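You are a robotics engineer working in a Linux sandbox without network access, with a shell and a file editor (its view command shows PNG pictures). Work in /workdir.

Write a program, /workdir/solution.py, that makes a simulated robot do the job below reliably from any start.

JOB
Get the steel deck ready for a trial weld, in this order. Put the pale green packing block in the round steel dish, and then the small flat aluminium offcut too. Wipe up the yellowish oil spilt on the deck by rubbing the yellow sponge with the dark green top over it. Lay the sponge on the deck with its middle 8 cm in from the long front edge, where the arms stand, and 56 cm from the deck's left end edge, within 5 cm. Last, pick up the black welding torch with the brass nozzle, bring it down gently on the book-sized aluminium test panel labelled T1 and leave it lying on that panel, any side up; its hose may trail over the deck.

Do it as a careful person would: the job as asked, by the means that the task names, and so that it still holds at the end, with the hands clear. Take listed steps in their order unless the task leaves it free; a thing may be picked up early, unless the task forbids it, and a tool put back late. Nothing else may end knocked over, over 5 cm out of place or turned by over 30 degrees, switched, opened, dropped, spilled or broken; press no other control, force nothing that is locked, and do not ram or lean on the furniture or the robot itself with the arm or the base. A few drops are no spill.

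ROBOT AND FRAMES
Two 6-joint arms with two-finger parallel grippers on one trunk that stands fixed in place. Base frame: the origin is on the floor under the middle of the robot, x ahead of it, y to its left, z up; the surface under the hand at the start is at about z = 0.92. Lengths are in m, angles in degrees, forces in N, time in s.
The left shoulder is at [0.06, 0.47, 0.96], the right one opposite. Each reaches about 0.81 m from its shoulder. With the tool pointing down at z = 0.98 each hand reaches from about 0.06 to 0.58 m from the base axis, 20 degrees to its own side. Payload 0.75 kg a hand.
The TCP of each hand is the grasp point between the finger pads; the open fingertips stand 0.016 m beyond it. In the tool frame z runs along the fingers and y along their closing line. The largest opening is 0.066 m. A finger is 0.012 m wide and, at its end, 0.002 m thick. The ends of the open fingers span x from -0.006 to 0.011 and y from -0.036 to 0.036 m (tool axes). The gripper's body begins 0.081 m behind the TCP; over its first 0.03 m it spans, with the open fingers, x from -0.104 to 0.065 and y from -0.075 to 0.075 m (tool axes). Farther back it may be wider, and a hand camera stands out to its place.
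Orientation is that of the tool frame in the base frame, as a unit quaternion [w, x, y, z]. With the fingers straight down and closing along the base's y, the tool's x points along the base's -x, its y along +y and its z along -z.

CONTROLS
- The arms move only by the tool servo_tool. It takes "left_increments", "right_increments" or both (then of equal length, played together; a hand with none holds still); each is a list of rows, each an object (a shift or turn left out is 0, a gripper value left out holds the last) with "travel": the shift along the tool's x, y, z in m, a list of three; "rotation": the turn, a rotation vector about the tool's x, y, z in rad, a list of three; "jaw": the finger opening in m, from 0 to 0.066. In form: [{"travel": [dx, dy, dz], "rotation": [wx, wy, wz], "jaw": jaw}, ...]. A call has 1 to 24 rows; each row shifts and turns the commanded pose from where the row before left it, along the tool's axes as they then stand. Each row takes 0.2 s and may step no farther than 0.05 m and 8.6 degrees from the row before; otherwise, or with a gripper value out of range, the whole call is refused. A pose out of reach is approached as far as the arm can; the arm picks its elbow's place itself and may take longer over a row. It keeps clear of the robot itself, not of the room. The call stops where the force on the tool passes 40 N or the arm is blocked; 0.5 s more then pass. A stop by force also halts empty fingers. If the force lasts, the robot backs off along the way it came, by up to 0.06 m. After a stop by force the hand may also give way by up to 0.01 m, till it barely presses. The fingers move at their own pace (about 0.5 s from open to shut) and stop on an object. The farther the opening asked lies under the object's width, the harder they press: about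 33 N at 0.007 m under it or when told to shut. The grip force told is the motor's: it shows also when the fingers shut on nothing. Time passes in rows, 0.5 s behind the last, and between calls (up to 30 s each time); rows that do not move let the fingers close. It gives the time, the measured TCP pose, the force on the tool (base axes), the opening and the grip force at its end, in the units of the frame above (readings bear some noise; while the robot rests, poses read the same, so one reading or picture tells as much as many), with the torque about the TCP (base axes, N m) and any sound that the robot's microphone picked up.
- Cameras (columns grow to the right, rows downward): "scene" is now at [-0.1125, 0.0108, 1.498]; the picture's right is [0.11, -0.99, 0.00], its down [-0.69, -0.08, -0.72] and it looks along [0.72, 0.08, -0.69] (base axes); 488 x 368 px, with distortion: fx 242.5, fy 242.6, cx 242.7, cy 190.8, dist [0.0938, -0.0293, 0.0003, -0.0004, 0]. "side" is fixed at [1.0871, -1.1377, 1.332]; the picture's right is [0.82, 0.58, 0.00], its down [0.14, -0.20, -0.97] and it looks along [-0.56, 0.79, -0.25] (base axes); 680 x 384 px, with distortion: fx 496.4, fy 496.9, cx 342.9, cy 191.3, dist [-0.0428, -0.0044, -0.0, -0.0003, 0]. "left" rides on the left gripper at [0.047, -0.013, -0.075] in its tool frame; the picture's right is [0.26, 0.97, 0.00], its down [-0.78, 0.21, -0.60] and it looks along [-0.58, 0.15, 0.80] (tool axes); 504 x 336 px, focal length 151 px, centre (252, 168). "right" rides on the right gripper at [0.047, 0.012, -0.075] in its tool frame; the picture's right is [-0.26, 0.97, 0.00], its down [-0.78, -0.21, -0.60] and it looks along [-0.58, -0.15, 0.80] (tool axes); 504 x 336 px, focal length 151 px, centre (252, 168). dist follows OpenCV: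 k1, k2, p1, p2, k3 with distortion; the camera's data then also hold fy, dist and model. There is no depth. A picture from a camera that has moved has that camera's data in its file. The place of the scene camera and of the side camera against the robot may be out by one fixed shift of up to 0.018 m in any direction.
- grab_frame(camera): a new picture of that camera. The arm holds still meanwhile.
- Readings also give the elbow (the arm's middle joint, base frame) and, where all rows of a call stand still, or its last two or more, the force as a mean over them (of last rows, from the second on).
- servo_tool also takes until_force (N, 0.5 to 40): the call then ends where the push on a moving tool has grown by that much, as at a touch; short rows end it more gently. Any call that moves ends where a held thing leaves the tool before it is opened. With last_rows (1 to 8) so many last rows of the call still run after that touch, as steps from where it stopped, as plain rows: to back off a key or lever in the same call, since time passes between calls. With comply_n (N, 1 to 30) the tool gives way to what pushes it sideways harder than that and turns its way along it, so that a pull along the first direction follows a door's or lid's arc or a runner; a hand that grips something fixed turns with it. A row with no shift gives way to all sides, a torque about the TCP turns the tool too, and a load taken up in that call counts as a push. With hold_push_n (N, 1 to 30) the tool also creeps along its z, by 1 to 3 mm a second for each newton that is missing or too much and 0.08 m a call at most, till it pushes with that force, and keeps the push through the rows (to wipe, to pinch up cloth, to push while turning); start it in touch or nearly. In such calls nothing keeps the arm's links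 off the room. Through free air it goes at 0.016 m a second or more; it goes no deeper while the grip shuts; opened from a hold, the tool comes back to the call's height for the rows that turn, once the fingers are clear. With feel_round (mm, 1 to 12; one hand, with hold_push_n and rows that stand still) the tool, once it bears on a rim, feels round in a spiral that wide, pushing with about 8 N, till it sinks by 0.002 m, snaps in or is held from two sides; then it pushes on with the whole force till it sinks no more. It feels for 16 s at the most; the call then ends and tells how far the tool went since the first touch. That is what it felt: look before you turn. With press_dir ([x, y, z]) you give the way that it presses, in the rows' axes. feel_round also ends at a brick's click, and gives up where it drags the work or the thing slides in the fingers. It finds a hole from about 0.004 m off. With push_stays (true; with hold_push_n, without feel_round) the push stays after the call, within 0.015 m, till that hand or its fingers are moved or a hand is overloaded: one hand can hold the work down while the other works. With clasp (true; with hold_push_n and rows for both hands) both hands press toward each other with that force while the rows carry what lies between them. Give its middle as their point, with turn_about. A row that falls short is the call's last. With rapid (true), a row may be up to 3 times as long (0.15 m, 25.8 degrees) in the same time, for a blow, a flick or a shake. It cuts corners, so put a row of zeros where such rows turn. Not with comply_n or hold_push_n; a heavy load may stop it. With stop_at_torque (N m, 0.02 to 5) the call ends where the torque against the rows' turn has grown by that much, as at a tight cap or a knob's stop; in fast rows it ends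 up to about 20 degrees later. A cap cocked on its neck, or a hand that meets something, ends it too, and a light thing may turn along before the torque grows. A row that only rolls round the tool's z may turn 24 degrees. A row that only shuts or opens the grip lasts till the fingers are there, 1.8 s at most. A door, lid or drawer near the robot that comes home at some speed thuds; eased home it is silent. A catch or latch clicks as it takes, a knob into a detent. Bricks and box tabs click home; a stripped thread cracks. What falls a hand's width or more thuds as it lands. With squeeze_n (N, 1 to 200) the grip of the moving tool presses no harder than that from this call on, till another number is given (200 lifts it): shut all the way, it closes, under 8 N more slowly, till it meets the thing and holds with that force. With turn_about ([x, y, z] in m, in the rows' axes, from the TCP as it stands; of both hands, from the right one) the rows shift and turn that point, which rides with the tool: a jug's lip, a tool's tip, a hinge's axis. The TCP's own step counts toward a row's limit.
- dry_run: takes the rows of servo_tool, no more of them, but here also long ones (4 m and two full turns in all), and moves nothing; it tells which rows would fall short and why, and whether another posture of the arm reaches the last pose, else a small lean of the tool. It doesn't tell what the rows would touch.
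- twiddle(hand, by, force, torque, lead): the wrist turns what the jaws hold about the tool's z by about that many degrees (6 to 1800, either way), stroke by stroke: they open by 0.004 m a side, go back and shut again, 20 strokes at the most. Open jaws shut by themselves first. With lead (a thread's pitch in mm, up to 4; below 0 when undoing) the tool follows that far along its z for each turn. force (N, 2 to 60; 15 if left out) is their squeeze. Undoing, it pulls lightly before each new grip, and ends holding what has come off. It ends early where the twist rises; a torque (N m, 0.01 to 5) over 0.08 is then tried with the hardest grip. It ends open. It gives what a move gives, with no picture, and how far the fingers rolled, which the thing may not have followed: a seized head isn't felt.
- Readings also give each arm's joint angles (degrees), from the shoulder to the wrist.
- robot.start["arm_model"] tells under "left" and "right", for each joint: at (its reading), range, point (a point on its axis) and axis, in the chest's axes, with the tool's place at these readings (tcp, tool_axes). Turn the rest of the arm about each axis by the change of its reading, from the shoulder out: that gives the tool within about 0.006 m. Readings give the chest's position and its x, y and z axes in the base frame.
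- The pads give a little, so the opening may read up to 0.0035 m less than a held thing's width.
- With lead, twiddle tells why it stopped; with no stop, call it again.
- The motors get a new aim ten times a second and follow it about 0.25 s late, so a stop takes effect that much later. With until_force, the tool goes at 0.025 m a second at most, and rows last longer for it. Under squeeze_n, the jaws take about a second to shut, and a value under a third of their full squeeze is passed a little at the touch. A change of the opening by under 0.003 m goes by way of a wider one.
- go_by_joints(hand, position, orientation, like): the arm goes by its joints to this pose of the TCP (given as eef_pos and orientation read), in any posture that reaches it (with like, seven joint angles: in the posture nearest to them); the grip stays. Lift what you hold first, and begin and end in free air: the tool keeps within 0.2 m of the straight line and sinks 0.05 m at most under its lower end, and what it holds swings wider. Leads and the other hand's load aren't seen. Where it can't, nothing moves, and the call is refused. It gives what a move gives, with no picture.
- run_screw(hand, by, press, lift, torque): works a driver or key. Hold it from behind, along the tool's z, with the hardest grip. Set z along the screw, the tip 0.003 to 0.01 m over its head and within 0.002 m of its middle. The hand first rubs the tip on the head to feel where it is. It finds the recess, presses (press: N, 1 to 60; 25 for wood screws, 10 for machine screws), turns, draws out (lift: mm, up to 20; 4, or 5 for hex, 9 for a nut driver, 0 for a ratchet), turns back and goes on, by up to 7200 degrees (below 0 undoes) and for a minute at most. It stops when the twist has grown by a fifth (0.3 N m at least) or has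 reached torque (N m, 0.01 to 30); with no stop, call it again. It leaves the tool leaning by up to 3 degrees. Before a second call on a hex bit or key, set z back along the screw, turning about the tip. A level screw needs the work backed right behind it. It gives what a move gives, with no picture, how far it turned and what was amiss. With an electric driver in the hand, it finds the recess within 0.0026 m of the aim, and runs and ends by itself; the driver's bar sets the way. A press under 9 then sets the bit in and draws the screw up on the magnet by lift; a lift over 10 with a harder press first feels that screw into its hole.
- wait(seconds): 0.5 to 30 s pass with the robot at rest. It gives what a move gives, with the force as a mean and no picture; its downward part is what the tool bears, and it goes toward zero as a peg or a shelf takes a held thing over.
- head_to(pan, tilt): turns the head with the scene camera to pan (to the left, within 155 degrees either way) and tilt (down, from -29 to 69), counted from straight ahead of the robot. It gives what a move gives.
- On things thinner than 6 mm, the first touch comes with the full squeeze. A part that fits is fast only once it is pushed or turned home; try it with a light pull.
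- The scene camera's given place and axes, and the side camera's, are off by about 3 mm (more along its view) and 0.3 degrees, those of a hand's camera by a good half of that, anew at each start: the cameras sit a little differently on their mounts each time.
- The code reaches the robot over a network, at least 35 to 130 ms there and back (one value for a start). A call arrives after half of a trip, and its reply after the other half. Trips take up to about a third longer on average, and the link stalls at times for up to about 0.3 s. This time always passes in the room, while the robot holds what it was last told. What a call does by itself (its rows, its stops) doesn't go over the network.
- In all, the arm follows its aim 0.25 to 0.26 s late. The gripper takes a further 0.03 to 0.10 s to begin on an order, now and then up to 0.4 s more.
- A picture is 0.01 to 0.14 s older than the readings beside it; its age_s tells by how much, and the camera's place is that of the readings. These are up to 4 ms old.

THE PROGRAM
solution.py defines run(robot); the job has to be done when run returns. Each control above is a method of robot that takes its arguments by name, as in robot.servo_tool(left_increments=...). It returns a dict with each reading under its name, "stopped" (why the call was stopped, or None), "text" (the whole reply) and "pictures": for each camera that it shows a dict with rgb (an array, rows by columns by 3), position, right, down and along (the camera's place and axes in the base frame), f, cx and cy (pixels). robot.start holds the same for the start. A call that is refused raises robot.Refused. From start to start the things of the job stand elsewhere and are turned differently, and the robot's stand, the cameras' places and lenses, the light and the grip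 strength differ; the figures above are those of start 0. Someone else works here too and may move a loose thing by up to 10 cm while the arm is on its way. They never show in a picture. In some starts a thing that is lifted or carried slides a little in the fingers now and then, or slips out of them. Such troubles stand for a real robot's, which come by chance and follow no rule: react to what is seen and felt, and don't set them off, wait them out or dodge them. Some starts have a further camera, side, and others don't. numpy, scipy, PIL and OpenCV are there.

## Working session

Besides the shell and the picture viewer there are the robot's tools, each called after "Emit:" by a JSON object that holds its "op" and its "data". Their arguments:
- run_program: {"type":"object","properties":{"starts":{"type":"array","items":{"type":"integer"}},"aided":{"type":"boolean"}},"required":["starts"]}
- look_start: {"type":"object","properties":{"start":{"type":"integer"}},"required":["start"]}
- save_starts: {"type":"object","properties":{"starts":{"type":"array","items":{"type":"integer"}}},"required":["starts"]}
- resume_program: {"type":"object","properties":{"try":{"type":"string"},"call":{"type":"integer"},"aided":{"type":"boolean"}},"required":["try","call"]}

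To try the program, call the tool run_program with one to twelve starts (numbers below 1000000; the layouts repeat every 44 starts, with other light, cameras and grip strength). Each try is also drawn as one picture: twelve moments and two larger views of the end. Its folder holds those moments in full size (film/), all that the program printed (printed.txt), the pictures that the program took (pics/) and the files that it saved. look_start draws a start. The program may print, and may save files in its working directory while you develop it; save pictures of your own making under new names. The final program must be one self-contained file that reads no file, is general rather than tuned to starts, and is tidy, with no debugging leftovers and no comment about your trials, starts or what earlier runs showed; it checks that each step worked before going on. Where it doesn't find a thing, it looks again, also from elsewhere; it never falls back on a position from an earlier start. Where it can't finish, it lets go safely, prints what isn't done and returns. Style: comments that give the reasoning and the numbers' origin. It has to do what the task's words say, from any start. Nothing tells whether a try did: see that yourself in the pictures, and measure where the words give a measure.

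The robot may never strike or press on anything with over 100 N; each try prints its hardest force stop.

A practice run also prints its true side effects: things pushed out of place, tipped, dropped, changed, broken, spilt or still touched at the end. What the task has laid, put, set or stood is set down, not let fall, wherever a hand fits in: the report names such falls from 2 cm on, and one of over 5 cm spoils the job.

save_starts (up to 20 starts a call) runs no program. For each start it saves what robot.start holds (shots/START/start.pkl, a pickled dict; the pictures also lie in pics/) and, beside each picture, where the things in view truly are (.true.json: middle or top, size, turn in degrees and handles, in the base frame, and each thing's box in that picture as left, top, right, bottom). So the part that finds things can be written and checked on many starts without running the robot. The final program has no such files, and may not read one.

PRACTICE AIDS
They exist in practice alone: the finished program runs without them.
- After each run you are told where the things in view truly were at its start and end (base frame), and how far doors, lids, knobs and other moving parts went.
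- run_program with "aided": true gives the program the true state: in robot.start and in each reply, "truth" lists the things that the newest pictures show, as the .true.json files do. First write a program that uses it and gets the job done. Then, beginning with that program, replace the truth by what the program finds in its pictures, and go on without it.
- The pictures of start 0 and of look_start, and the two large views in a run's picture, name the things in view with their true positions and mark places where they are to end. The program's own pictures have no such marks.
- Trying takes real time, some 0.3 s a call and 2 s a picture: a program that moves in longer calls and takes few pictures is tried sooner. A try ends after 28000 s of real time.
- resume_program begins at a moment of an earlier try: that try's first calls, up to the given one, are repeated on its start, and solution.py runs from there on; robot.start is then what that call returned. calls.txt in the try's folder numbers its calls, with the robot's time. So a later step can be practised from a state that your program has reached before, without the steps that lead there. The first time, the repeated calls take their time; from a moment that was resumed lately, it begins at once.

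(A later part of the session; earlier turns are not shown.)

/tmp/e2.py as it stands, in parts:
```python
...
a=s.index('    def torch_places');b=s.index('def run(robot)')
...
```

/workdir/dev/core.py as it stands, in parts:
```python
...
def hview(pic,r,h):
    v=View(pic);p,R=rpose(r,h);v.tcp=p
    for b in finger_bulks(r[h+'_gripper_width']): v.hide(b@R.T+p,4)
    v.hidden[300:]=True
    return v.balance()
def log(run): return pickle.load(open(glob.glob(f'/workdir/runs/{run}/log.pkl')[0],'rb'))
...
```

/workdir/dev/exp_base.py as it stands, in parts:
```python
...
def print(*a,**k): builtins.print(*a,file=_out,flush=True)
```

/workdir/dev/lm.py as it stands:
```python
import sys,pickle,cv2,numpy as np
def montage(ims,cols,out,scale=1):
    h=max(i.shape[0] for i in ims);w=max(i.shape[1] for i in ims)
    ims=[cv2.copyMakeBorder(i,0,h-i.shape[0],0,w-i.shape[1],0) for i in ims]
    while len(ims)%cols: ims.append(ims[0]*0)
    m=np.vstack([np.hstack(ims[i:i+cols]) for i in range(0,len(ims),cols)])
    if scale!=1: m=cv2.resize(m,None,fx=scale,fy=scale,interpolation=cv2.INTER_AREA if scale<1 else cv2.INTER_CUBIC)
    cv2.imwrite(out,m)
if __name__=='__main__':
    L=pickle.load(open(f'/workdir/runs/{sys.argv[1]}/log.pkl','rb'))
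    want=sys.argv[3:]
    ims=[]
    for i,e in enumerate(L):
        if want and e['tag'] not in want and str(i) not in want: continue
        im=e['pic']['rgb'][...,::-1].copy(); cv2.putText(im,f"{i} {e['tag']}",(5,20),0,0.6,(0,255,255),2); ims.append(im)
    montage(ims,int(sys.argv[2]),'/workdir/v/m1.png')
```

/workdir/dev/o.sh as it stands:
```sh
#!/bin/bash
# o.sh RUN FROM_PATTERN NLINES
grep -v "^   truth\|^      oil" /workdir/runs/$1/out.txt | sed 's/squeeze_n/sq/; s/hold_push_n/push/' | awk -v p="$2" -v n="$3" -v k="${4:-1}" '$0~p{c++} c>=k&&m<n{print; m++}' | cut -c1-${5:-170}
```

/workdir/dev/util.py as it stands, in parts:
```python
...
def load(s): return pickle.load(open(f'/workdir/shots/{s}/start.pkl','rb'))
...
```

```bash
cd /workdir && dev/o.sh 017_start118 'put_in_dish' 40 1 220; cat dev/mm.py
```

```text
> put_in_dish block
> survey corner panel dish block
  #1 0.8 l1  [0.2721, 0.4692, 1.1495] d[2, -1, 0] t[0.0, 0.6] F[9, -1, 8] e97 w=0.0659 g=0.1 
  #2 1.6 l0 {'position': [0.27, 0.47, 1.15]} [0.2716, 0.4698, 1.1476] d[2, 0, -2] t[0.0, 0.6] F[2, -2, 2] e97 w=0.0659 g=0.1 
  #3 3.2 r5  [0.2735, -0.4694, 1.1474] d[4, 1, -3] t[0.3, 0.7] F[10, 2, 10] e97 w=0.0659 g=0.0 
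  #4 4.1 r0 {'position': [0.27, -0.47, 1.15]} [0.2731, -0.4708, 1.1473] d[3, -1, -3] t[0.3, 0.8] F[10, -1, 9] e97 w=0.0659 g=0.0 
  #6 PIC 0 scene survey:corner
   known panelP(0.405,-0.420,0.920,-87 w150) dishP(0.355,0.055,0.920,0) blockP(0.429,-0.483,0.942,96 w40) spongeP(0.525,0.106,0.920,70 w60) torchP(0.719,-0.462,0.920,-45 w36) nozzleP(0.562,-0.353,0.920,0 w22) corner P(0.
> take block .
  #7 11.1 r11  [0.4228, -0.4459, 1.0446] d[-2, 0, -5] t[0.1, 0.4] F[-13, -6, -6] e94 w=0.0659 g=0.1 
  #8 12.1 r2  [0.4237, -0.4445, 1.026] d[-1, 1, 1] t[0.0, 0.3] F[1, -1, 7] e97 w=0.0659 g=0.0 
> sight right block
  #9 PIC 1 right sight:block
      find_block 0.23 P(0.419,-0.488,0.920,93 w40) [ 3.4 -0.5] -12.2
      find_block 0.35 P(0.418,-0.490,0.942,93 w40) [0.4 0.4] 4.1
<! take the block isn't where it was
<! put_in_dish the block isn't where it was
> let_go
  #10 13.1 r1 {'sq': 200} [0.424, -0.4444, 1.0249] d[-1, 1, 0] t[-0.0, 0.2] F[2, 0, 6] e97 w=0.0659 g=0.0 
  #11 14.7 r5  [0.4248, -0.4438, 1.0598] d[0, 2, -11] t[-0.3, 1.1] F[-5, -2, -8] e90 w=0.0659 g=0.1 
  #12 15.7 r2  [0.4252, -0.4433, 1.0694] d[1, 2, -11] t[-0.3, 1.2] F[-6, -3, -8] e88 w=0.0659 g=0.2 
  #13 16.7 r1  [0.4252, -0.4435, 1.0698] d[1, 2, -11] t[-0.3, 1.2] F[-6, -2, -8] e88 w=0.04 g=0.0 
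  #14 17.7 r2  [0.4232, -0.4305, 1.0999] d[-1, 0, -7] t[0.2, 0.6] F[-14, -7, -9] e82 w=0.0659 g=0.0 
> put_in_dish block
> survey corner panel dish block
  #15 20.5 r11  [0.2747, -0.4694, 1.1458] d[5, 1, -4] t[-0.1, 0.7] F[10, 1, 6] e97 w=0.0659 g=0.1 
  #16 21.3 r0 {'position': [0.27, -0.47, 1.15]} [0.2742, -0.4696, 1.1457] d[4, 0, -4] t[0.1, 0.8] F[9, 1, 6] e97 w=0.0659 g=0.1 
  #18 PIC 2 scene survey:corner
   known panelP(0.405,-0.420,0.920,-87 w150) dishP(0.355,0.055,0.920,0) blockP(0.429,-0.482,0.942,95 w40) spongeP(0.525,0.106,0.920,70 w60) torchP(0.719,-0.461,0.920,-45 w36) nozzleP(0.562,-0.353,0.920,1 w22) corner P(0.
> take block .
  #19 27.5 r12  [0.4224, -0.4459, 1.0447] d[-3, -1, -5] t[0.3, 0.5] F[-12, -6, -6] e94 w=0.0659 g=0.0 
  #20 28.5 r2  [0.4229, -0.4455, 1.0231] d[-2, -1, -2] t[0.3, 0.4] F[2, 1, 5] e97 w=0.0659 g=0.0 
> sight right block
  #21 PIC 3 right sight:block
      find_block 0.22 P(0.419,-0.488,0.920,93 w40) [ 3.2 -0.5] -13.1
      find_block 0.34 P(0.418,-0.490,0.942,93 w40) [0.4 0.3] 3.9
<! take the block isn't where it was
<! put_in_dish the block isn't where it was
> let_go
  #22 29.5 r1 {'sq': 200} [0.4227, -0.4454, 1.0223] d[-2, -1, -3] t[0.4, 0.4] F[2, 0, 6] e97 w=0.0659 g=0.1 
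import sys,pickle,cv2
from lm import montage
ims=[];C={}
for a in sys.argv[2:]:
    r,i=a.split(':')
    for k in i.split(','):
        if r not in C: C[r]=pickle.load(open(f'/workdir/runs/{r}/log.pkl','rb'))
        e=C[r][int(k)];im=e['pic']['rgb'][...,::-1].copy();cv2.putText(im,f"{r[-6:]} {k} {e['tag']}",(5,20),0,0.6,(0,255,255),2);ims.append(im)
montage(ims,int(sys.argv[1]),'/workdir/v/m1.png')
```

```bash
cd /workdir/dev && python3 mm.py 2 017_start118:0,1; cat core.py; cat t31.py
```

```text
import glob,pickle,sys,json
_src=''.join(open(f).read() for f in sorted(glob.glob('/workdir/src/p*.py')))
open('/tmp/all_src.py','w').write(_src)
exec(compile(_src,'/tmp/all_src.py','exec'))
from lm import montage
from util import load,truth
np.set_printoptions(precision=3,suppress=True,linewidth=200)
def rpose(r,h):
    q=r[h+'_orientation']; return np.array(r[h+'_eef_pos']),Rotation.from_quat([q[1],q[2],q[3],q[0]]).as_matrix()
def hview(pic,r,h):
    v=View(pic);p,R=rpose(r,h);v.tcp=p
    for b in finger_bulks(r[h+'_gripper_width']): v.hide(b@R.T+p,4)
    v.hidden[300:]=True
    return v.balance()
def log(run): return pickle.load(open(glob.glob(f'/workdir/runs/{run}/log.pkl')[0],'rb'))
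def bgr(v): return np.clip(v.rgb[...,::-1],0,255).astype(np.uint8).copy()
def dots(im,uv,c=(0,0,255),sc=1,r=1):
    for u,w in np.reshape(uv,(-1,2)):
        if abs(u)<3000 and abs(w)<3000: cv2.circle(im,(int(((u+.5)*sc-.5)*8),int(((w+.5)*sc-.5)*8)),int(8*r),c,-1,cv2.LINE_AA,3)
def poly(im,uv,c=(0,0,255),sc=1):
    cv2.polylines(im,[np.clip(((np.array(uv)+.5)*sc-.5)*8,-30000,30000).astype(np.int32)],True,c,1,cv2.LINE_AA,3)
def hide_arm(v,r,h):
    p,R=rpose(r,h);cube=np.array([(x,y,z) for x in(-1,1) for y in(-1,1) for z in(-1,1)])
    ch=[SHOULDER[h],np.array(r[h+'_elbow']),p-.2*R[:,2]]
    for a,b in zip(ch,ch[1:]): v.hide(np.vstack([a+.035*cube,b+.035*cube]),1)
    v.hide(np.vstack([cube*(.065,.08,.06)+(-.02,0,-.14),cube*(.01,.04,0)+(0,0,.016)])@R.T+p,1)
def sview(pic,r):
    v=View(pic)
    for h in SIDES: hide_arm(v,r,h)
    return v.balance()
def scenes(pat='*',tags=None):
    for f in sorted(glob.glob(f'/workdir/runs/{pat}/log.pkl')):
        for i,e in enumerate(pickle.load(open(f,'rb'))):
            if e['cam']=='scene' and (tags is None or e['tag'] in tags): yield f.split('/')[-2]+f':{i}',sview(e['pic'],e['r']),e['truth']
def starts(rng=range(44)):
    for s in rng:
        d=load(s); yield str(s),sview(d['pictures']['scene'],d),truth(s)
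from core import *
import time
def tyaw(t):
    c=np.array(t['corners']);d=[c[1]-c[0],c[2]-c[1]];d=max(d,key=np.linalg.norm);return bearing(d)
pat=sys.argv[1];out=[]
for f in sorted(glob.glob(f'/workdir/runs/{pat}/log.pkl')):
    L=pickle.load(open(f,'rb'));run=f.split('/')[-2]
    for i,e in enumerate(L):
        if e['cam']=='scene' or 'sponge' not in e['tag']: continue
        t=[x for x in e['seen'] or [] if x['name']=='sponge']
        if not t: continue
        t=t[0];c=np.array(t['centre'])
        v=hview(e['pic'],e['r'],e['cam']);t0=time.process_time()
        s,p,err=find_sponge(v,DECK_Z,c,0.15);dt=time.process_time()-t0
        if p is None: print(run,i,'NONE',c);continue
        d=(p.point-c)[:2]*1000;dy=np.degrees(wrap(p.yaw-tyaw(t),np.pi))
        flag='' if s>.85 and abs(dy)<8 and abs(c[2]-DECK_Z-p.size[2]/2)<.004 else '  <<<<'
        out.append(s)
        if flag or len(sys.argv)>2: print(run,i,'%.2f'%s,'w%.0f'%(p.size[1]*1000),'cz %.3f'%c[2],d.round(0),'dyaw %.1f'%dy,np.degrees(err[:2]).round(1),round(err[2]*1000,1),'%.2fs'%dt,flag)
print(len(out),np.percentile(out,[5,25,50,75]))
```

View /workdir/v/m1.png

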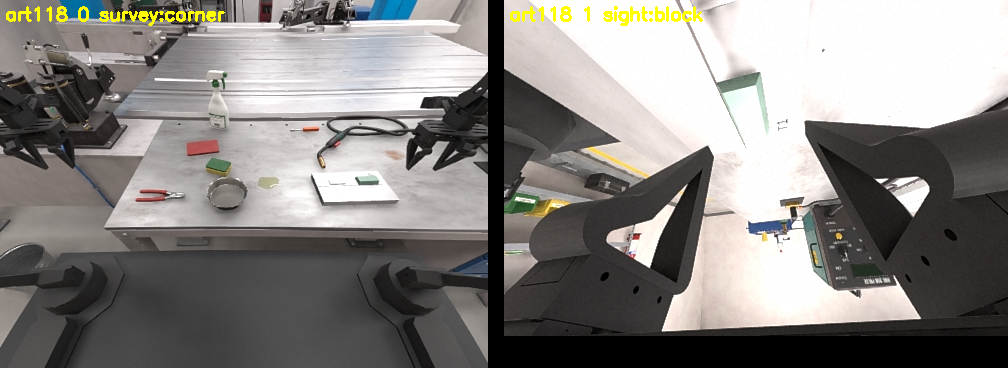

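```bash
cd /workdir/dev && cat > t40.py <<'E'
from core import *
L=log('017_start118');e=L[1]
v=hview(e['pic'],e['r'],'right')
rgb=e['pic']['rgb']
for (c,r) in [(252,100),(255,120),(245,90),(267,95),(270,120),(250,78),(300,100),(200,60),(230,120),(350,60)]:
    print(c,r,rgb[r,c],v.green[r,c].round(3),v.yellow[r,c].round(3),v.value[r,c].round(2))
crop=cv2.resize(rgb[50:170,200:320,::-1],None,fx=5,fy=5,interpolation=cv2.INTER_NEAREST)
g=cv2.resize(np.clip(v.green[50:170,200:320]*1000+100,0,255).astype(np.uint8),None,fx=5,fy=5,interpolation=cv2.INTER_NEAREST)
cv2.imwrite('/workdir/v/a.png',np.hstack([crop,np.dstack([g]*3)]))
# how often is it overexposed?
import collections
for f in sorted(glob.glob('/workdir/runs/01[4-7]*/log.pkl')):
    L=pickle.load(open(f,'rb'));d=collections.defaultdict(list)
    for e in L:
        if e['cam']=='scene': continue
        im=e['pic']['rgb'][:200,150:350]
        d[e['cam']].append((im.max(2)>=250).mean())
    print(f.split('/')[-2],{k:(round(np.median(x),2),round(max(x),2)) for k,x in d.items()})
E
python3 t40.py
```

```text
252 100 [255 255 255] 0.0 -0.0 1.17
255 120 [254 255 254] 0.0 -0.0 1.17
245 90 [248 252 252] 0.0 -0.0 1.17
267 95 [255 255 255] 0.0 -0.0 1.17
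270 120 [255 253 255] 0.0 -0.0 1.17
250 78 [107 124 111] 0.098 0.052 0.56
300 100 [255 249 246] 0.0 -0.0 1.13
200 60 [182 173 170] 0.002 -0.002 0.84
230 120 [214 229 216] 0.099 0.033 1.03
350 60 [251 252 251] 0.0 -0.0 1.16
014_start44 {'right': (np.float64(0.0), np.float64(0.22)), 'left': (np.float64(0.0), np.float64(0.07))}
014_start46 {'right': (np.float64(0.0), np.float64(0.12)), 'left': (np.float64(0.0), np.float64(0.13))}
014_start47 {'right': (np.float64(0.01), np.float64(0.41)), 'left': (np.float64(0.0), np.float64(0.0))}
014_start48 {'right': (np.float64(0.02), np.float64(0.2)), 'left': (np.float64(0.03), np.float64(0.09))}
014_start52 {'right': (np.float64(0.0), np.float64(0.21)), 'left': (np.float64(0.01), np.float64(0.17))}
014_start54 {'right': (np.float64(0.0), np.float64(0.12)), 'left': (np.float64(0.02), np.float64(0.14))}
014_start60 {'right': (np.float64(0.1), np.float64(0.15)), 'left': (np.float64(0.0), np.float64(0.07))}
014_start61 {'right': (np.float64(0.06), np.float64(0.25)), 'left': (np.float64(0.0), np.float64(0.0))}
014_start67 {'right': (np.float64(0.18), np.float64(0.27)), 'left': (np.float64(0.0), np.float64(0.12))}
014_start71 {'right': (np.float64(0.06), np.float64(0.17)), 'left': (np.float64(0.17), np.float64(0.31))}
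014_start74 {'right': (np.float64(0.03), np.float64(0.3)), 'left': (np.float64(0.0), np.float64(0.0))}
014_start87 {'right': (np.float64(0.04), np.float64(0.31)), 'left': (np.float64(0.0), np.float64(0.14))}
015_start46 {'right': (np.float64(0.0), np.float64(0.0))}
015_start52 {'right': (np.float64(0.01), np.float64(0.01))}
015_start54 {'right': (np.float64(0.0), np.float64(0.0))}
015_start60 {'right': (np.float64(0.0), np.float64(0.01))}
015_start67 {'right': (np.float64(0.01), np.float64(0.02))}
015_start87 {'right': (np.float64(0.02), np.float64(0.04))}
016_start4 {'left': (np.float64(0.03), np.float64(0.03))}
016_start48 {'left': (np.float64(0.03), np.float64(0.05))}
016_start71 {'left': (np.float64(0.23), np.float64(0.39))}
016_start9 {'left': (np.float64(0.0), np.float64(0.01))}
017_start104 {'right': (np.float64(0.13), np.float64(0.37)), 'left': (np.float64(0.1), np.float64(0.3))}
017_start105 {'right': (np.float64(0.11), np.float64(0.37)), 'left': (np.float64(0.0), np.float64(0.0))}
017_start111 {'right': (np.float64(0.0), np.float64(0.23)), 'left': (np.float64(0.0), np.float64(0.09))}
017_start115 {'right': (np.float64(0.04), np.float64(0.16)), 'left': (np.float64(0.15), np.float64(0.24))}
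017_start118 {'right': (np.float64(0.67), np.float64(0.77))}
017_start130 {'right': (np.float64(0.0), np.float64(0.04)), 'left': (np.float64(0.02), np.float64(0.17))}
017_start131 {'right': (np.float64(0.0), np.float64(0.08)), 'left': (np.float64(0.0), np.float64(0.02))}
017_start88 {'right': (np.float64(0.07), np.float64(0.47)), 'left': (np.float64(0.02), np.float64(0.13))}
017_start90 {'right': (np.float64(0.04), np.float64(0.49)), 'left': (np.float64(0.0), np.float64(0.0))}
017_start91 {'right': (np.float64(0.07), np.float64(0.21)), 'left': (np.float64(0.0), np.float64(0.06))}
017_start96 {'right': (np.float64(0.09), np.float64(0.27)), 'left': (np.float64(0.0), np.float64(0.12))}
017_start98 {'right': (np.float64(0.0), np.float64(0.18)), 'left': (np.float64(0.0), np.float64(0.16))}
```

View /workdir/v/a.png

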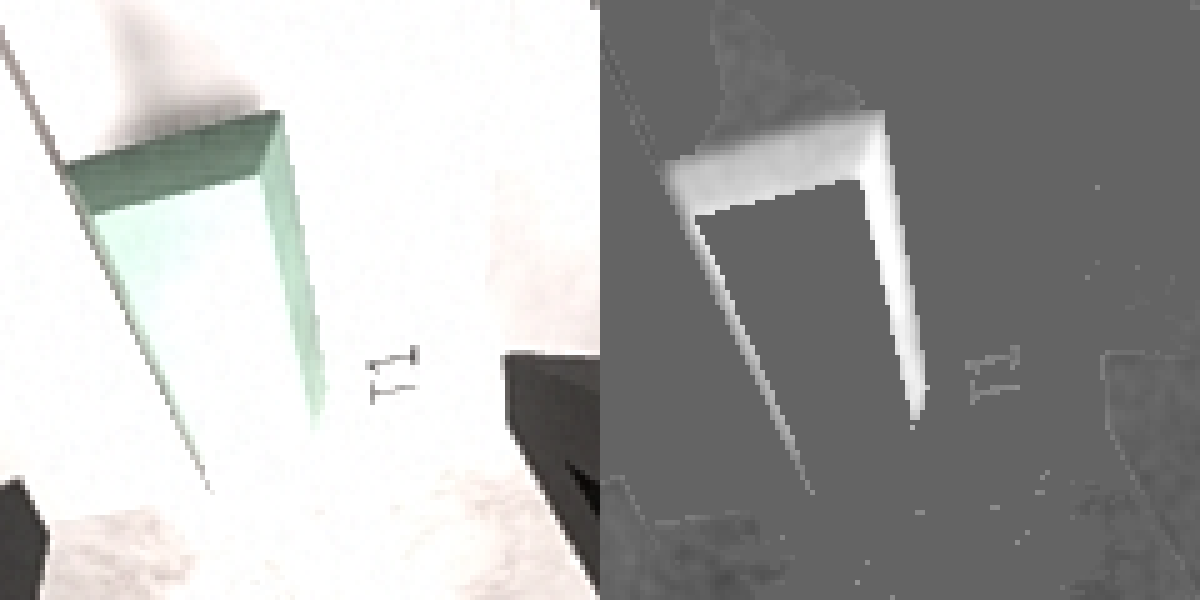

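```bash
cd /workdir && dev/o.sh 017_start105 '> lay_torch' 135 1 200
```

```text
> lay_torch
> survey panel torch nozzle
  #205 PIC 24 scene survey:panel
      find_block 0.44 P(0.371,0.102,0.920,66 w40)
      find_block 0.46 P(0.351,0.098,0.942,66 w40)
   known panelP(0.384,-0.318,0.920,87 w150) dishP(0.310,0.091,0.920,0) torchP(0.715,-0.467,0.920,-45 w36) nozzleP(0.556,-0.357,0.920,-3 w22) blockP(0.332,0.087,0.934,52 w40) offcutP(0.291,0.111,0.934,
> draw_torch_near
> take nozzle .
  #206 273.0 r8  [0.5471, -0.3596, 1.0417] d[-3, -2, -8] t[-0.2, 1.3] F[-18, -5, -8] e62 w=0.0659 g=0.1 
  #207 274.0 r2  [0.5547, -0.3568, 1.0074] d[0, 0, -4] t[-0.3, 0.4] F[2, 0, 6] e67 w=0.0659 g=0.0 
> sight right nozzle
  #208 PIC 25 right sight:nozzle
< sight P(0.537,-0.356,0.920,2 w22)
> close_in right G(nozzle right p10 r0 o12) 6.237
  #209 275.4 r2  [0.5423, -0.3562, 0.9625] d[2, -1, -24] t[-0.8, 2.5] F[20, 5, 1] e76 w=0.0659 g=0.1 
  #210 276.1 r1  [0.539, -0.357, 0.9711] d[0, -2, -27] t[-1.0, 3.0] F[0, 0, -8] e75 w=0.0659 g=0.2 
  #211 276.9 r1  [0.5404, -0.3563, 0.978] d[1, -2, -25] t[-0.8, 2.8] F[-2, -1, -8] e74 w=0.0659 g=0.1 
> sight right nozzle
  #212 PIC 26 right sight:nozzle
< sight P(0.537,-0.352,0.920,2 w22)
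  #213 278.4 r4  [0.5497, -0.3532, 0.9637] d[1, -1, -2] t[-0.0, 0.2] F[2, 0, 6] e76 w=0.0498 g=0.1 
  #214 279.2 r1  [0.5489, -0.3532, 0.9511] d[0, -1, -2] t[-0.1, 0.2] F[3, 0, 7] e78 w=0.0498 g=0.0 
  #215 279.9 r1  [0.5493, -0.3531, 0.9465] d[1, -1, -3] t[-0.1, 0.2] F[2, 1, 6] e78 w=0.0498 g=0.0 
  #216 280.7 r1  [0.5488, -0.353, 0.9428] d[0, -1, -3] t[-0.1, 0.2] F[3, 0, 6] e79 w=0.0498 g=0.1 
  #217 281.5 r1  [0.5491, -0.3528, 0.9388] d[0, -1, -3] t[-0.1, 0.2] F[3, 1, 6] e80 w=0.0498 g=0.0 
  #218 282.3 r1  [0.5497, -0.3531, 0.9377] d[1, -1, 0] t[-0.1, 0.1] F[10, 2, 15] e80 w=0.0498 g=0.5 
  #219 283.0 r1  [0.5497, -0.3531, 0.9378] d[1, -1, -4] t[-0.3, 0.1] F[-1, 0, 8] e80 w=0.0498 g=0.0 
  #220 284.5 r1 {'sq': 200} [0.5496, -0.3551, 0.9377] d[1, -3, -4] t[-0.5, 0.1] F[-8, -2, 2] e80 w=0.0197 g=26.7 
  #221 285.3 r1  [0.5496, -0.3551, 0.9377] d[1, -3, -4] t[-0.3, 0.2] F[-7, -3, 3] e80 w=0.0197 g=27.0 
< take G(nozzle right p10 r0 o12)
  #222 287.2 r7  [0.5483, -0.3551, 0.9686] d[0, -3, -26] t[-0.8, 2.6] F[-5, -2, -9] e73 w=0.0197 g=27.3 
  #223 288.4 r3  [0.5494, -0.3549, 0.9899] d[1, -3, -27] t[-1.0, 3.0] F[-2, -1, -10] e69 w=0.0195 g=27.0 
  #224 291.8 r14  [0.4499, -0.3533, 0.9982] d[6, -3, -19] t[-0.9, 2.4] F[19, 4, 0] e95 w=0.019 g=26.7 
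  #225 292.5 r1  [0.4477, -0.3533, 0.9886] d[3, -3, -16] t[-0.9, 2.2] F[17, 4, 0] e98 w=0.019 g=26.5 
  #226 293.3 r1  [0.4471, -0.3528, 0.9802] d[3, -3, -13] t[-0.8, 1.7] F[13, 2, 0] e99 w=0.0185 g=26.6 
  #227 294.1 r1  [0.4458, -0.353, 0.972] d[2, -3, -9] t[-0.7, 1.5] F[10, 3, 1] e101 w=0.0183 g=26.9 
  #228 294.8 r1  [0.4456, -0.3526, 0.9688] d[1, -2, -8] t[-0.6, 1.2] F[10, 0, 2] e102 w=0.0183 g=26.9 
  #229 295.6 r1  [0.4454, -0.3529, 0.966] d[1, -3, -7] t[-0.5, 1.0] F[8, 2, 2] e102 w=0.0183 g=27.2 
  #230 296.4 r1  [0.4449, -0.3526, 0.9632] d[1, -2, -6] t[-0.5, 0.8] F[6, -1, 3] e103 w=0.0183 g=26.7 
  #231 297.1 r1  [0.446, -0.3521, 0.9621] d[2, -2, -3] t[-0.3, 0.4] F[8, 2, 10] e103 w=0.0183 g=27.2 
  #232 297.9 r1  [0.4475, -0.3514, 0.9616] d[3, -1, 1] t[-0.1, -0.2] F[8, 1, 13] e103 w=0.0183 g=27.1 
  #233 298.7 r1  [0.4474, -0.3514, 0.9616] d[3, -1, -3] t[-0.1, -0.2] F[1, -2, 3] e103 w=0.0183 g=27.3 
  #234 299.6 r1 {'sq': 200} [0.4458, -0.3506, 0.9612] d[2, 0, -4] t[-0.2, 0.2] F[1, 0, 2] e103 w=0.0454 g=0.1 
  #235 300.4 r1 {'sq': 200} [0.4441, -0.3508, 0.9609] d[0, -1, -4] t[-0.4, 0.7] F[-8, -4, -1] e103 w=0.0504 g=0.0 
  #236 302.0 r5  [0.4438, -0.3515, 0.9913] d[0, -1, -18] t[-1.0, 2.4] F[0, 1, -8] e98 w=0.0504 g=0.1 
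  #237 303.0 r2  [0.4446, -0.3511, 1.0055] d[0, -1, -19] t[-1.0, 2.4] F[0, 1, -8] e95 w=0.0504 g=0.1 
  #238 304.1 r3  [0.4412, -0.3525, 1.0353] d[1, -3, -18] t[-1.1, 2.4] F[1, 0, -9] e92 w=0.0504 g=0.0 
< lay_torch False
> lay_torch
> survey panel torch nozzle
  #239 305.9 r6  [0.2727, -0.4686, 1.1428] d[3, 1, -7] t[-0.2, 1.6] F[3, 2, -6] e98 w=0.0659 g=0.0 
  #240 306.7 r0 {'position': [0.27, -0.47, 1.15]} [0.2717, -0.4695, 1.1433] d[2, 1, -7] t[-0.2, 1.8] F[1, 0, -5] e98 w=0.0659 g=0.0 
  #242 PIC 27 scene survey:panel
      find_block 0.42 P(0.368,0.101,0.920,67 w40)
      find_block 0.45 P(0.348,0.096,0.942,70 w40)
   known panelP(0.378,-0.315,0.920,87 w150) dishP(0.307,0.091,0.920,0) torchP(0.612,-0.461,0.920,-42 w36) blockP(0.329,0.087,0.934,52 w40) offcutP(0.291,0.111,0.934,58 w24) spongeP(0.302,-0.115,0.920,
> take torch .
  #243 313.3 r9  [0.5883, -0.473, 1.0419] d[-6, -2, -8] t[0.2, 1.5] F[-20, 0, -6] e63 w=0.0659 g=0.1 
  #244 314.3 r2  [0.6024, -0.4726, 1.0133] d[-2, -1, -2] t[0.1, 0.6] F[1, -1, 6] e64 w=0.0659 g=0.2 
> sight right torch
  #245 PIC 28 right sight:torch
      find_torch 0.78 P(0.602,-0.451,0.920,-45 w36)
      find_torch 0.65 P(0.590,-0.445,0.942,-42 w36)
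< sight P(0.602,-0.451,0.920,-45 w36)
> close_in right G(torch right p15 r10 o21) 5.55
  #246 315.5 r2  [0.6, -0.4641, 0.9841] d[-1, -2, -7] t[0.2, 0.8] F[7, -1, 5] e70 w=0.0659 g=0.0 
  #247 316.2 r1  [0.5999, -0.463, 0.9833] d[-3, -2, -8] t[0.2, 0.8] F[-8, -1, -1] e70 w=0.0659 g=0.1 
  #248 317.0 r1  [0.6001, -0.4623, 0.9831] d[-4, -2, -8] t[0.2, 0.8] F[-18, -2, -5] e70 w=0.0659 g=0.1 
> sight right torch
  #249 PIC 29 right sight:torch
      find_torch 0.78 P(0.603,-0.452,0.920,-42 w36)
      find_torch 0.57 P(0.588,-0.440,0.942,-36 w36)
< sight P(0.603,-0.452,0.920,-42 w36)
  #250 318.4 r3  [0.6149, -0.4638, 0.9637] d[-4, 2, -8] t[0.1, 1.1] F[-15, 1, -1] e67 w=0.0659 g=0.1 
  #251 319.2 r1  [0.6195, -0.4656, 0.9653] d[-3, 2, -9] t[0.1, 0.9] F[-22, -1, -4] e66 w=0.0659 g=0.1 
  #252 320.0 r1  [0.621, -0.4664, 0.9591] d[-1, 1, -3] t[0.1, 0.5] F[3, 0, 6] e67 w=0.0659 g=0.0 
  #253 320.7 r1  [0.6215, -0.4669, 0.9531] d[-1, 1, -4] t[0.1, 0.4] F[4, 1, 7] e67 w=0.0659 g=0.1 
  #254 321.5 r1  [0.6214, -0.4668, 0.9484] d[-1, 1, -4] t[0.1, 0.5] F[3, 0, 6] e68 w=0.0659 g=0.0 
  #255 322.3 r1  [0.6216, -0.4669, 0.9456] d[-1, 1, -3] t[0.2, 0.4] F[3, 1, 6] e68 w=0.0659 g=0.0 
  #256 323.0 r1  [0.6219, -0.467, 0.9438] d[0, 1, -1] t[0.1, 0.3] F[13, 1, 15] e69 w=0.0659 g=0.0 
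  #257 323.8 r1  [0.6217, -0.467, 0.9439] d[-1, 1, -5] t[0.1, 0.3] F[-3, 0, 6] e69 w=0.0658 g=0.2 
  #258 325.3 r1 {'sq': 200} [0.6204, -0.4678, 0.9428] d[-2, 0, -6] t[-0.0, 0.8] F[-17, -2, 0] e69 w=0.0354 g=27.1 
  #259 326.0 r1  [0.6204, -0.4678, 0.9428] d[-2, 0, -6] t[-0.1, 0.9] F[-16, -1, 0] e69 w=0.0354 g=26.6 
< take G(torch right p15 r10 o21)
> lift_torch right -0.731
  #260 327.8 r6  [0.6179, -0.4691, 0.9808] d[-1, -1, -24] t[-0.2, 3.0] F[-15, 0, -13] e60 w=0.0353 g=26.9 
  #261 329.0 r3  [0.6113, -0.4695, 0.9801] d[1, -2, -43] t[-0.3, 5.0] F[4, 1, -16] e60 w=0.0353 g=27.3 
  #262 330.1 r3  [0.6025, -0.4694, 1.0013] d[1, -1, -41] t[-0.1, 4.8] F[9, -1, -11] e60 w=0.0353 g=26.9 
  #263 PIC 30 scene lift_t:
< lift_torch (0.0,0.035)
> carry G(torch right p19 r10 o21) P(0.373,-0.429,0.942,-102 w36) 0.035
  #264 334.1 r16  [0.3713, -0.4482, 0.9968] d[2, 1, -13] t[-0.2, 1.7] F[16, 4, -4] e112 w=0.0353 g=27.2 
> carry G(torch right p19 r10 o21) P(0.423,-0.412,0.942,-72 w36) 0.035
  #265 335.6 r5  [0.425, -0.4325, 1.0011] d[-4, 0, -9] t[-0.4, 1.8] F[-13, -3, -9] e108 w=0.0353 g=27.2 
> set_down G(torch right p19 r10 o21) P(0.423,-0.412,0.942,-72 w36)
  #266 336.8 r3  [0.4287, -0.4308, 0.978] d[-1, 2, -3] t[-0.0, 1.0] F[1, 0, 4] e111 w=0.0351 g=26.9 
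  #267 337.6 r1  [0.4286, -0.4308, 0.9731] d[-1, 2, -3] t[-0.0, 1.0] F[1, 0, 2] e112 w=0.0351 g=27.0 
  #268 338.4 r1  [0.4291, -0.4312, 0.9703] d[0, 1, -2] t[0.1, 0.6] F[3, 1, 4] e112 w=0.0351 g=26.5 
  #269 339.2 r1  [0.4291, -0.4317, 0.9675] d[0, 1, -1] t[0.2, 0.4] F[3, 1, 6] e113 w=0.035 g=27.1 
  #270 340.0 r1  [0.4295, -0.4326, 0.9644] d[0, 0, 0] t[0.2, -0.0] F[5, 3, 12] e113 w=0.035 g=27.0 
  #271 340.8 r1  [0.4293, -0.4325, 0.9645] d[0, 0, -4] t[0.2, 0.1] F[-5, -2, -2] e113 w=0.0349 g=26.9 
  #272 341.7 r1 {'sq': 200} [0.4286, -0.4322, 0.9654] d[-1, 0, -3] t[0.1, 0.3] F[-1, -1, 1] e113 w=0.0389 g=0.0 
  #273 342.5 r1 {'sq': 200} [0.4284, -0.4323, 0.9655] d[-1, 0, -3] t[0.1, 0.5] F[-6, -2, -1] e113 w=0.0435 g=0.0 
  #274 344.1 r5  [0.4275, -0.4321, 0.9953] d[-2, 0, -16] t[-0.4, 2.2] F[1, 1, -8] e108 w=0.044 g=0.0 
  #275 345.0 r2  [0.4276, -0.4325, 1.0082] d[-2, 0, -16] t[-0.3, 2.1] F[1, 1, -9] e106 w=0.044 g=0.0 
  #276 346.2 r3  [0.4225, -0.4267, 1.0368] d[0, -2, -16] t[-0.4, 2.2] F[2, -1, -9] e102 w=0.044 g=0.0 
< lay_torch False
> lay_torch
> survey panel torch nozzle
  #277 348.8 r10  [0.2708, -0.4702, 1.1425] d[1, 0, -7] t[-0.1, 1.8] F[1, 1, -8] e98 w=0.0659 g=0.0 
  #278 349.6 r0 {'position': [0.27, -0.47, 1.15]} [0.2705, -0.4703, 1.1432] d[1, 0, -7] t[-0.0, 1.7] F[-2, 0, -8] e98 w=0.0659 g=0.1 
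  #280 PIC 31 scene survey:panel
      find_block 0.42 P(0.365,0.101,0.920,68 w40)
      find_block 0.45 P(0.347,0.097,0.942,68 w40)
   known panelP(0.279,0.303,0.920,-90 w150) dishP(0.304,0.091,0.920,0) blockP(0.327,0.088,0.934,52 w40) offcutP(0.291,0.111,0.934,58 w24) spongeP(0.300,-0.114,0.920,114 w60) torchP(0.442,-0.432,0.920,
> take torch .
  #281 356.5 r9  [0.4459, -0.4524, 1.0451] d[-3, -1, -5] t[-0.1, 0.9] F[-14, -1, -5] e86 w=0.0659 g=0.0 
  #282 357.5 r2  [0.4499, -0.452, 1.011] d[1, 0, 0] t[-0.0, 0.2] F[2, 0, 6] e91 w=0.0659 g=0.2 
> sight right torch
  #283 PIC 32 right sight:torch
      find_torch 0.78 P(0.414,-0.415,0.920,-72 w36)
      find_torch 0.67 P(0.419,-0.410,0.942,-72 w36)
< sight P(0.414,-0.415,0.920,-72 w36)
  #284 358.8 r2  [0.4468, -0.4524, 1.0235] d[-2, -1, -11] t[-0.1, 1.4] F[-8, 0, -7] e89 w=0.0659 g=0.1 
  #285 359.5 r1  [0.4476, -0.4521, 1.0334] d[-1, -1, -11] t[-0.1, 1.4] F[-8, 0, -8] e87 w=0.0659 g=0.0 
  #286 360.3 r1  [0.4245, -0.4354, 1.0379] d[4, 0, -12] t[-0.2, 1.9] F[16, 1, 5] e91 w=0.0659 g=0.0 
  #287 361.3 r2  [0.4219, -0.4354, 1.0055] d[1, 0, -6] t[-0.2, 1.1] F[9, 2, 4] e98 w=0.0659 g=0.1 
> sight right torch
  #288 PIC 33 right sight:torch
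      find_torch 0.86 P(0.421,-0.418,0.920,-72 w36)
      find_torch 0.78 P(0.422,-0.408,0.942,-72 w36)
< sight P(0.421,-0.418,0.920,-72 w36)
> close_in right G(torch right p0 r0 o21) 5.027
  #289 362.4 r2  [0.4275, -0.435, 0.9858] d[0, 2, 0] t[-0.0, 0.2] F[1, 1, 7] e100 w=0.0659 g=0.1 
  #290 363.2 r1  [0.4278, -0.438, 0.9852] d[-1, 2, -1] t[-0.0, 0.2] F[-1, 1, 4] e100 w=0.0659 g=0.1 
```

```bash
cd /workdir/dev && python3 mm.py 2 017_start105:24,27,31,32; cd ..; grep -n "known\|^<!\|^> take\|^< take\|lift_torch\|^> set_down\|^> carry G(torch" runs/017_start91/out.txt | tail -42 | cut -c1-330
```

```text
633:< take G(torch right p0 r0 o21)
634:> lift_torch right -0.21
638:< lift_torch (-0.052,0.035)
639:<! lay_torch the panel is out of reach
659:   known panelP(0.321,0.312,0.920,-90 w150) dishP(0.376,0.109,0.920,0) blockP(0.380,0.124,0.934,144 w40) offcutP(0.362,0.090,0.934,-41 w24) spongeP(0.349,-0.084,0.920,59 w60) torchP(0.447,-0.388,0.920,-15 w36) nozzleP(0.248,-0.396,0.920,31 w22) corner P(0.262,0.458,0.920,0) bias [-0.013  0.002  0.   ] oil (555, '[ 0.489 -0.1
661:> take torch .
679:<! close_in the fingers didn't get down round the torch
680:<! take the fingers didn't get down round the torch
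681:<! lay_torch the fingers didn't get down round the torch
695:   known panelP(0.324,0.312,0.920,-90 w150) dishP(0.373,0.109,0.920,0) blockP(0.380,0.125,0.934,-37 w40) offcutP(0.362,0.090,0.934,-41 w24) spongeP(0.348,-0.085,0.920,59 w60) torchP(0.448,-0.387,0.920,-15 w36) nozzleP(0.246,-0.396,0.920,31 w22) corner P(0.262,0.458,0.920,0) bias [-0.014  0.002  0.   ] oil (555, '[ 0.489 -0.1
697:> take torch .
716:<! close_in the fingers didn't get down round the torch
717:<! take the fingers didn't get down round the torch
718:<! lay_torch the fingers didn't get down round the torch
732:   known panelP(0.324,0.312,0.920,-90 w150) dishP(0.373,0.109,0.920,0) blockP(0.378,0.124,0.934,143 w40) offcutP(0.362,0.090,0.934,-41 w24) spongeP(0.347,-0.084,0.920,60 w60) torchP(0.447,-0.386,0.920,-15 w36) nozzleP(0.245,-0.396,0.920,30 w22) corner P(0.262,0.458,0.920,0) bias [-0.015  0.002  0.   ] oil (555, '[ 0.489 -0.1
734:> take torch .
752:<! close_in the fingers didn't get down round the torch
753:<! take the fingers didn't get down round the torch
754:<! lay_torch the fingers didn't get down round the torch
768:   known panelP(0.318,0.315,0.920,-90 w150) dishP(0.373,0.112,0.920,0) blockP(0.377,0.127,0.934,141 w40) offcutP(0.362,0.090,0.934,-41 w24) spongeP(0.346,-0.083,0.920,61 w60) torchP(0.447,-0.385,0.920,-15 w36) nozzleP(0.245,-0.394,0.920,30 w22) corner P(0.259,0.458,0.920,0) bias [-0.016  0.003  0.   ] oil (555, '[ 0.489 -0.1
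770:> take torch .
788:<! close_in the fingers didn't get down round the torch
789:<! take the fingers didn't get down round the torch
790:<! lay_torch the fingers didn't get down round the torch
804:   known panelP(0.324,0.315,0.920,-90 w150) dishP(0.373,0.112,0.920,0) blockP(0.377,0.127,0.934,142 w40) offcutP(0.362,0.090,0.934,-41 w24) spongeP(0.345,-0.081,0.920,60 w60) torchP(0.446,-0.383,0.920,-15 w36) nozzleP(0.244,-0.392,0.920,29 w22) corner P(0.259,0.461,0.920,0) bias [-0.016  0.005  0.   ] oil (555, '[ 0.489 -0.1
806:> take torch .
824:<! close_in the fingers didn't get down round the torch
825:<! take the fingers didn't get down round the torch
826:<! lay_torch the fingers didn't get down round the torch
840:   known panelP(0.366,-0.342,0.920,21 w150) dishP(0.373,0.112,0.920,0) blockP(0.376,0.127,0.934,-37 w40) offcutP(0.362,0.090,0.934,-41 w24) spongeP(0.345,-0.081,0.920,59 w60) torchP(0.422,-0.369,0.942,-15 w36) nozzleP(0.229,-0.377,0.942,28 w22) corner P(0.259,0.461,0.920,0) bias [-0.016  0.005  0.   ] oil (555, '[ 0.489 -0.1
842:> take torch .
866:< take G(torch right p0 r0 o21)
867:> lift_torch right -0.214
871:< lift_torch (-0.035,0.035)
872:> carry G(torch right p6 r0 o21) P(0.416,-0.360,0.942,-12 w36) 0.035
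874:> carry G(torch right p6 r0 o21) P(0.416,-0.360,0.942,-12 w36) 0.035
877:> set_down G(torch right p6 r0 o21) P(0.416,-0.360,0.942,-12 w36)
898:   known panelP(0.318,0.315,0.920,-90 w150) dishP(0.373,0.112,0.920,0) blockP(0.377,0.127,0.934,-39 w40) offcutP(0.362,0.090,0.934,-41 w24) spongeP(0.346,-0.081,0.920,60 w60) torchP(0.432,-0.372,0.920,-12 w36) nozzleP(0.228,-0.380,0.920,30 w22) corner P(0.259,0.461,0.920,0) bias [-0.016  0.005  0.   ] oil (555, '[ 0.489 -0.1
900:> take torch .
918:<! close_in the fingers didn't get down round the torch
919:<! take the fingers didn't get down round the torch
920:<! lay_torch the fingers didn't get down round the torch
```

View /workdir/v/m1.png

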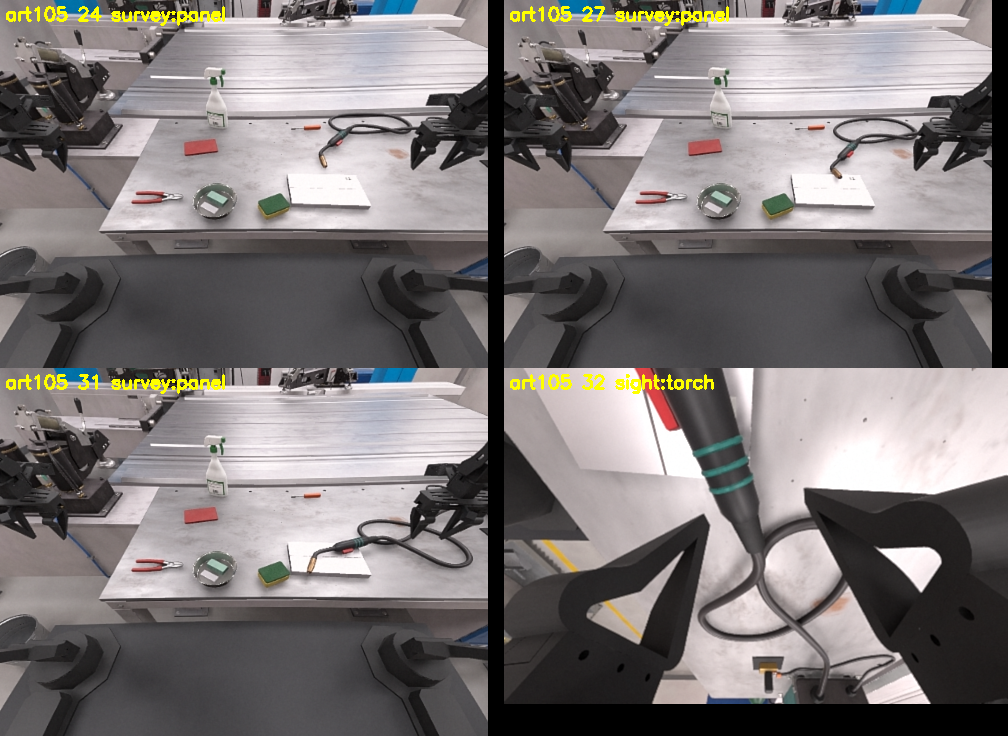

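```bash
cd /workdir && grep -n "known\|^<!\|^> take\|^< take\|^> stage\|^> set_down\|^> wipe\|nudge" runs/017_start104/out.txt | sed 's/blockP[^ ]* w40)//;s/torchP[^ ]* w36)//;s/nozzleP[^ ]* w22)//' | cut -c1-260 | head -70
```

```text
9:   known panelP(0.426,-0.126,0.920,78 w150) dishP(0.433,0.265,0.920,0)  spongeP(0.647,0.222,0.920,89 w60)   corner P(0.265,0.496,0.920,1) bias [0. 0. 0.] oil (557, '[0.486 0.095 0.92 ]')
11:> take block .
37:< take G(block right p0 r0 o0)
38:> stage G(block right p0 r0 o0) (0.072,0.04,0.016) .
39:<! stage no free place to set the block down
40:<! put_in_dish no free place to set the block down
54:   known panelP(0.435,-0.126,0.920,78 w150) dishP(0.436,0.262,0.920,0) spongeP(0.649,0.220,0.920,89 w60)    corner P(0.268,0.325,0.920,1) bias [ 0.002 -0.002  0.   ] oil (557, '[0.486 0.095 0.92 ]')
56:> take block .
82:< take G(block right p0 r0 o0)
83:> stage G(block right p0 r0 o0) (0.072,0.04,0.016) .
84:<! stage no free place to set the block down
85:<! put_in_dish no free place to set the block down
99:   known panelP(0.438,-0.129,0.920,81 w150) dishP(0.436,0.262,0.920,0) spongeP(0.648,0.220,0.920,89 w60)    corner P(0.268,0.352,0.920,1) bias [ 0.001 -0.001  0.   ] oil (557, '[0.486 0.095 0.92 ]')
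101:> take block .
126:< take G(block right p5 r0 o0)
127:> stage G(block right p5 r0 o0) (0.072,0.04,0.016) .
128:<! stage no free place to set the block down
129:<! put_in_dish no free place to set the block down
144:   known panelP(0.444,-0.129,0.920,81 w150) dishP(0.433,0.262,0.920,0) spongeP(0.647,0.220,0.920,89 w60)    corner P(0.265,0.493,0.920,1) bias [ 0.    -0.002  0.   ] oil (557, '[0.486 0.095 0.92 ]')
146:> take block .
172:< take G(block right p5 r0 o0)
173:> stage G(block right p5 r0 o0) (0.072,0.04,0.016) .
174:<! stage no free place to set the block down
175:<! put_in_dish no free place to set the block down
189:   known panelP(0.447,-0.129,0.920,81 w150) dishP(0.433,0.262,0.920,0) spongeP(0.647,0.220,0.920,89 w60)    corner P(0.265,0.493,0.920,1) bias [ 0.    -0.002  0.   ] oil (557, '[0.486 0.095 0.92 ]')
191:> take block .
217:< take G(block right p10 r0 o0)
218:> stage G(block right p10 r0 o0) (0.072,0.04,0.016) .
219:<! stage no free place to set the block down
220:<! put_in_dish no free place to set the block down
235:   known panelP(0.456,-0.129,0.920,84 w150) dishP(0.433,0.262,0.920,0) spongeP(0.647,0.220,0.920,89 w60)    corner P(0.265,0.493,0.920,1) bias [ 0.    -0.002  0.   ] oil (557, '[0.486 0.095 0.92 ]')
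237:> take block .
263:< take G(block right p10 r0 o0)
264:> stage G(block right p10 r0 o0) (0.072,0.04,0.016) .
269:> set_down G(block right p10 r0 o0) P(0.330,-0.005,0.920,90 w40)
290:   known panelP(0.456,-0.132,0.920,84 w150) dishP(0.433,0.262,0.920,0) spongeP(0.646,0.220,0.920,90 w60)    corner P(0.265,0.325,0.920,1) bias [-0.001 -0.002  0.   ] oil (557, '[0.486 0.095 0.92 ]')
292:> take block .
318:< take G(block left p15 r0 o0)
327:> set_down G(block left p15 r0 o0) P(0.436,0.281,0.934,-20 w40)
355:   known panelP(0.456,-0.132,0.920,84 w150) dishP(0.430,0.262,0.920,0) spongeP(0.645,0.220,0.920,89 w60)    corner P(0.265,0.352,0.920,1) bias [-0.002 -0.002  0.   ] oil (557, '[0.486 0.095 0.92 ]')
394:> take offcut .
422:< take G(offcut right p25 r0 o0)
423:> stage G(offcut right p25 r0 o0) (0.06,0.024,0.006) .
428:> set_down G(offcut right p25 r0 o0) P(0.315,0.040,0.920,90 w24)
451:   known panelP(0.450,-0.132,0.920,84 w150) dishP(0.430,0.262,0.920,0) spongeP(0.645,0.220,0.920,90 w60)    offcutP(0.316,0.041,0.920,90 w24) corner P(0.265,0.352,0.920,1) bias [-0.002 -0.002  0.   ] oil (557, '[0.486 0.095 0.92 ]')
453:> take offcut .
476:< take G(offcut left p5 r0 o0)
490:> set_down G(offcut left p5 r0 o0) P(0.424,0.247,0.934,-19 w24)
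514:> wipe_and_lay
522:   known panelP(0.453,-0.129,0.920,84 w150) dishP(0.430,0.262,0.920,0) spongeP(0.645,0.220,0.920,89 w60)    offcutP(0.424,0.247,0.934,-21 w24) corner P(0.265,0.352,0.920,1) bias [-0.002 -0.001  0.   ] oil (557, '[0.486 0.095 0.92 ]')
524:> nudge_sponge
540:> wipe_and_lay
549:   known panelP(0.450,-0.132,0.920,84 w150) dishP(0.430,0.262,0.920,0) spongeP(0.681,0.234,0.920,138 w60)    offcutP(0.424,0.247,0.934,-21 w24) corner P(0.265,0.352,0.920,1) bias [-0.002 -0.001  0.   ] oil (557, '[0.486 0.095 0.92 ]')
551:> take sponge .
593:< take G(sponge left p40 r0 o0)
594:> wipe G(sponge left p40 r0 o0) (0.09,0.06,0.032)
635:> stage G(sponge left p40 r0 o0) (0.09,0.06,0.032) . .
638:> set_down G(sponge left p40 r0 o0) P(0.495,0.100,0.920,-45 w60)
657:> wipe_and_lay
665:   known panelP(0.450,-0.132,0.920,84 w150) dishP(0.430,0.265,0.920,0)    offcutP(0.424,0.247,0.934,-21 w24) spongeP(0.508,0.096,0.920,-43 w60) corner P(0.265,0.355,0.920,1) bias [-0.002 -0.002  0.   ] oil (557, '[0.486 0.095 0.92 ]')
667:> take sponge .
710:< take G(sponge left p35 r0 o0)
711:> stage G(sponge left p35 r0 o0) (0.09,0.06,0.032) . .
716:> set_down G(sponge left p35 r0 o0) P(0.390,0.115,0.920,-30 w60)
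733:> wipe_and_lay
741:   known panelP(0.450,-0.132,0.920,84 w150) dishP(0.430,0.268,0.920,0)    offcutP(0.424,0.247,0.934,-21 w24) spongeP(0.397,0.114,0.920,-35 w60) corner P(0.265,0.355,0.920,1) bias [-0.002 -0.001  0.   ] oil (557, '[0.486 0.095 0.92 ]')
743:> take sponge .
788:< take G(sponge left p35 r0 o0)
789:> stage G(sponge left p35 r0 o0) (0.09,0.06,0.032) . .
794:> set_down G(sponge left p35 r0 o0) P(0.540,0.130,0.920,-45 w60)
```

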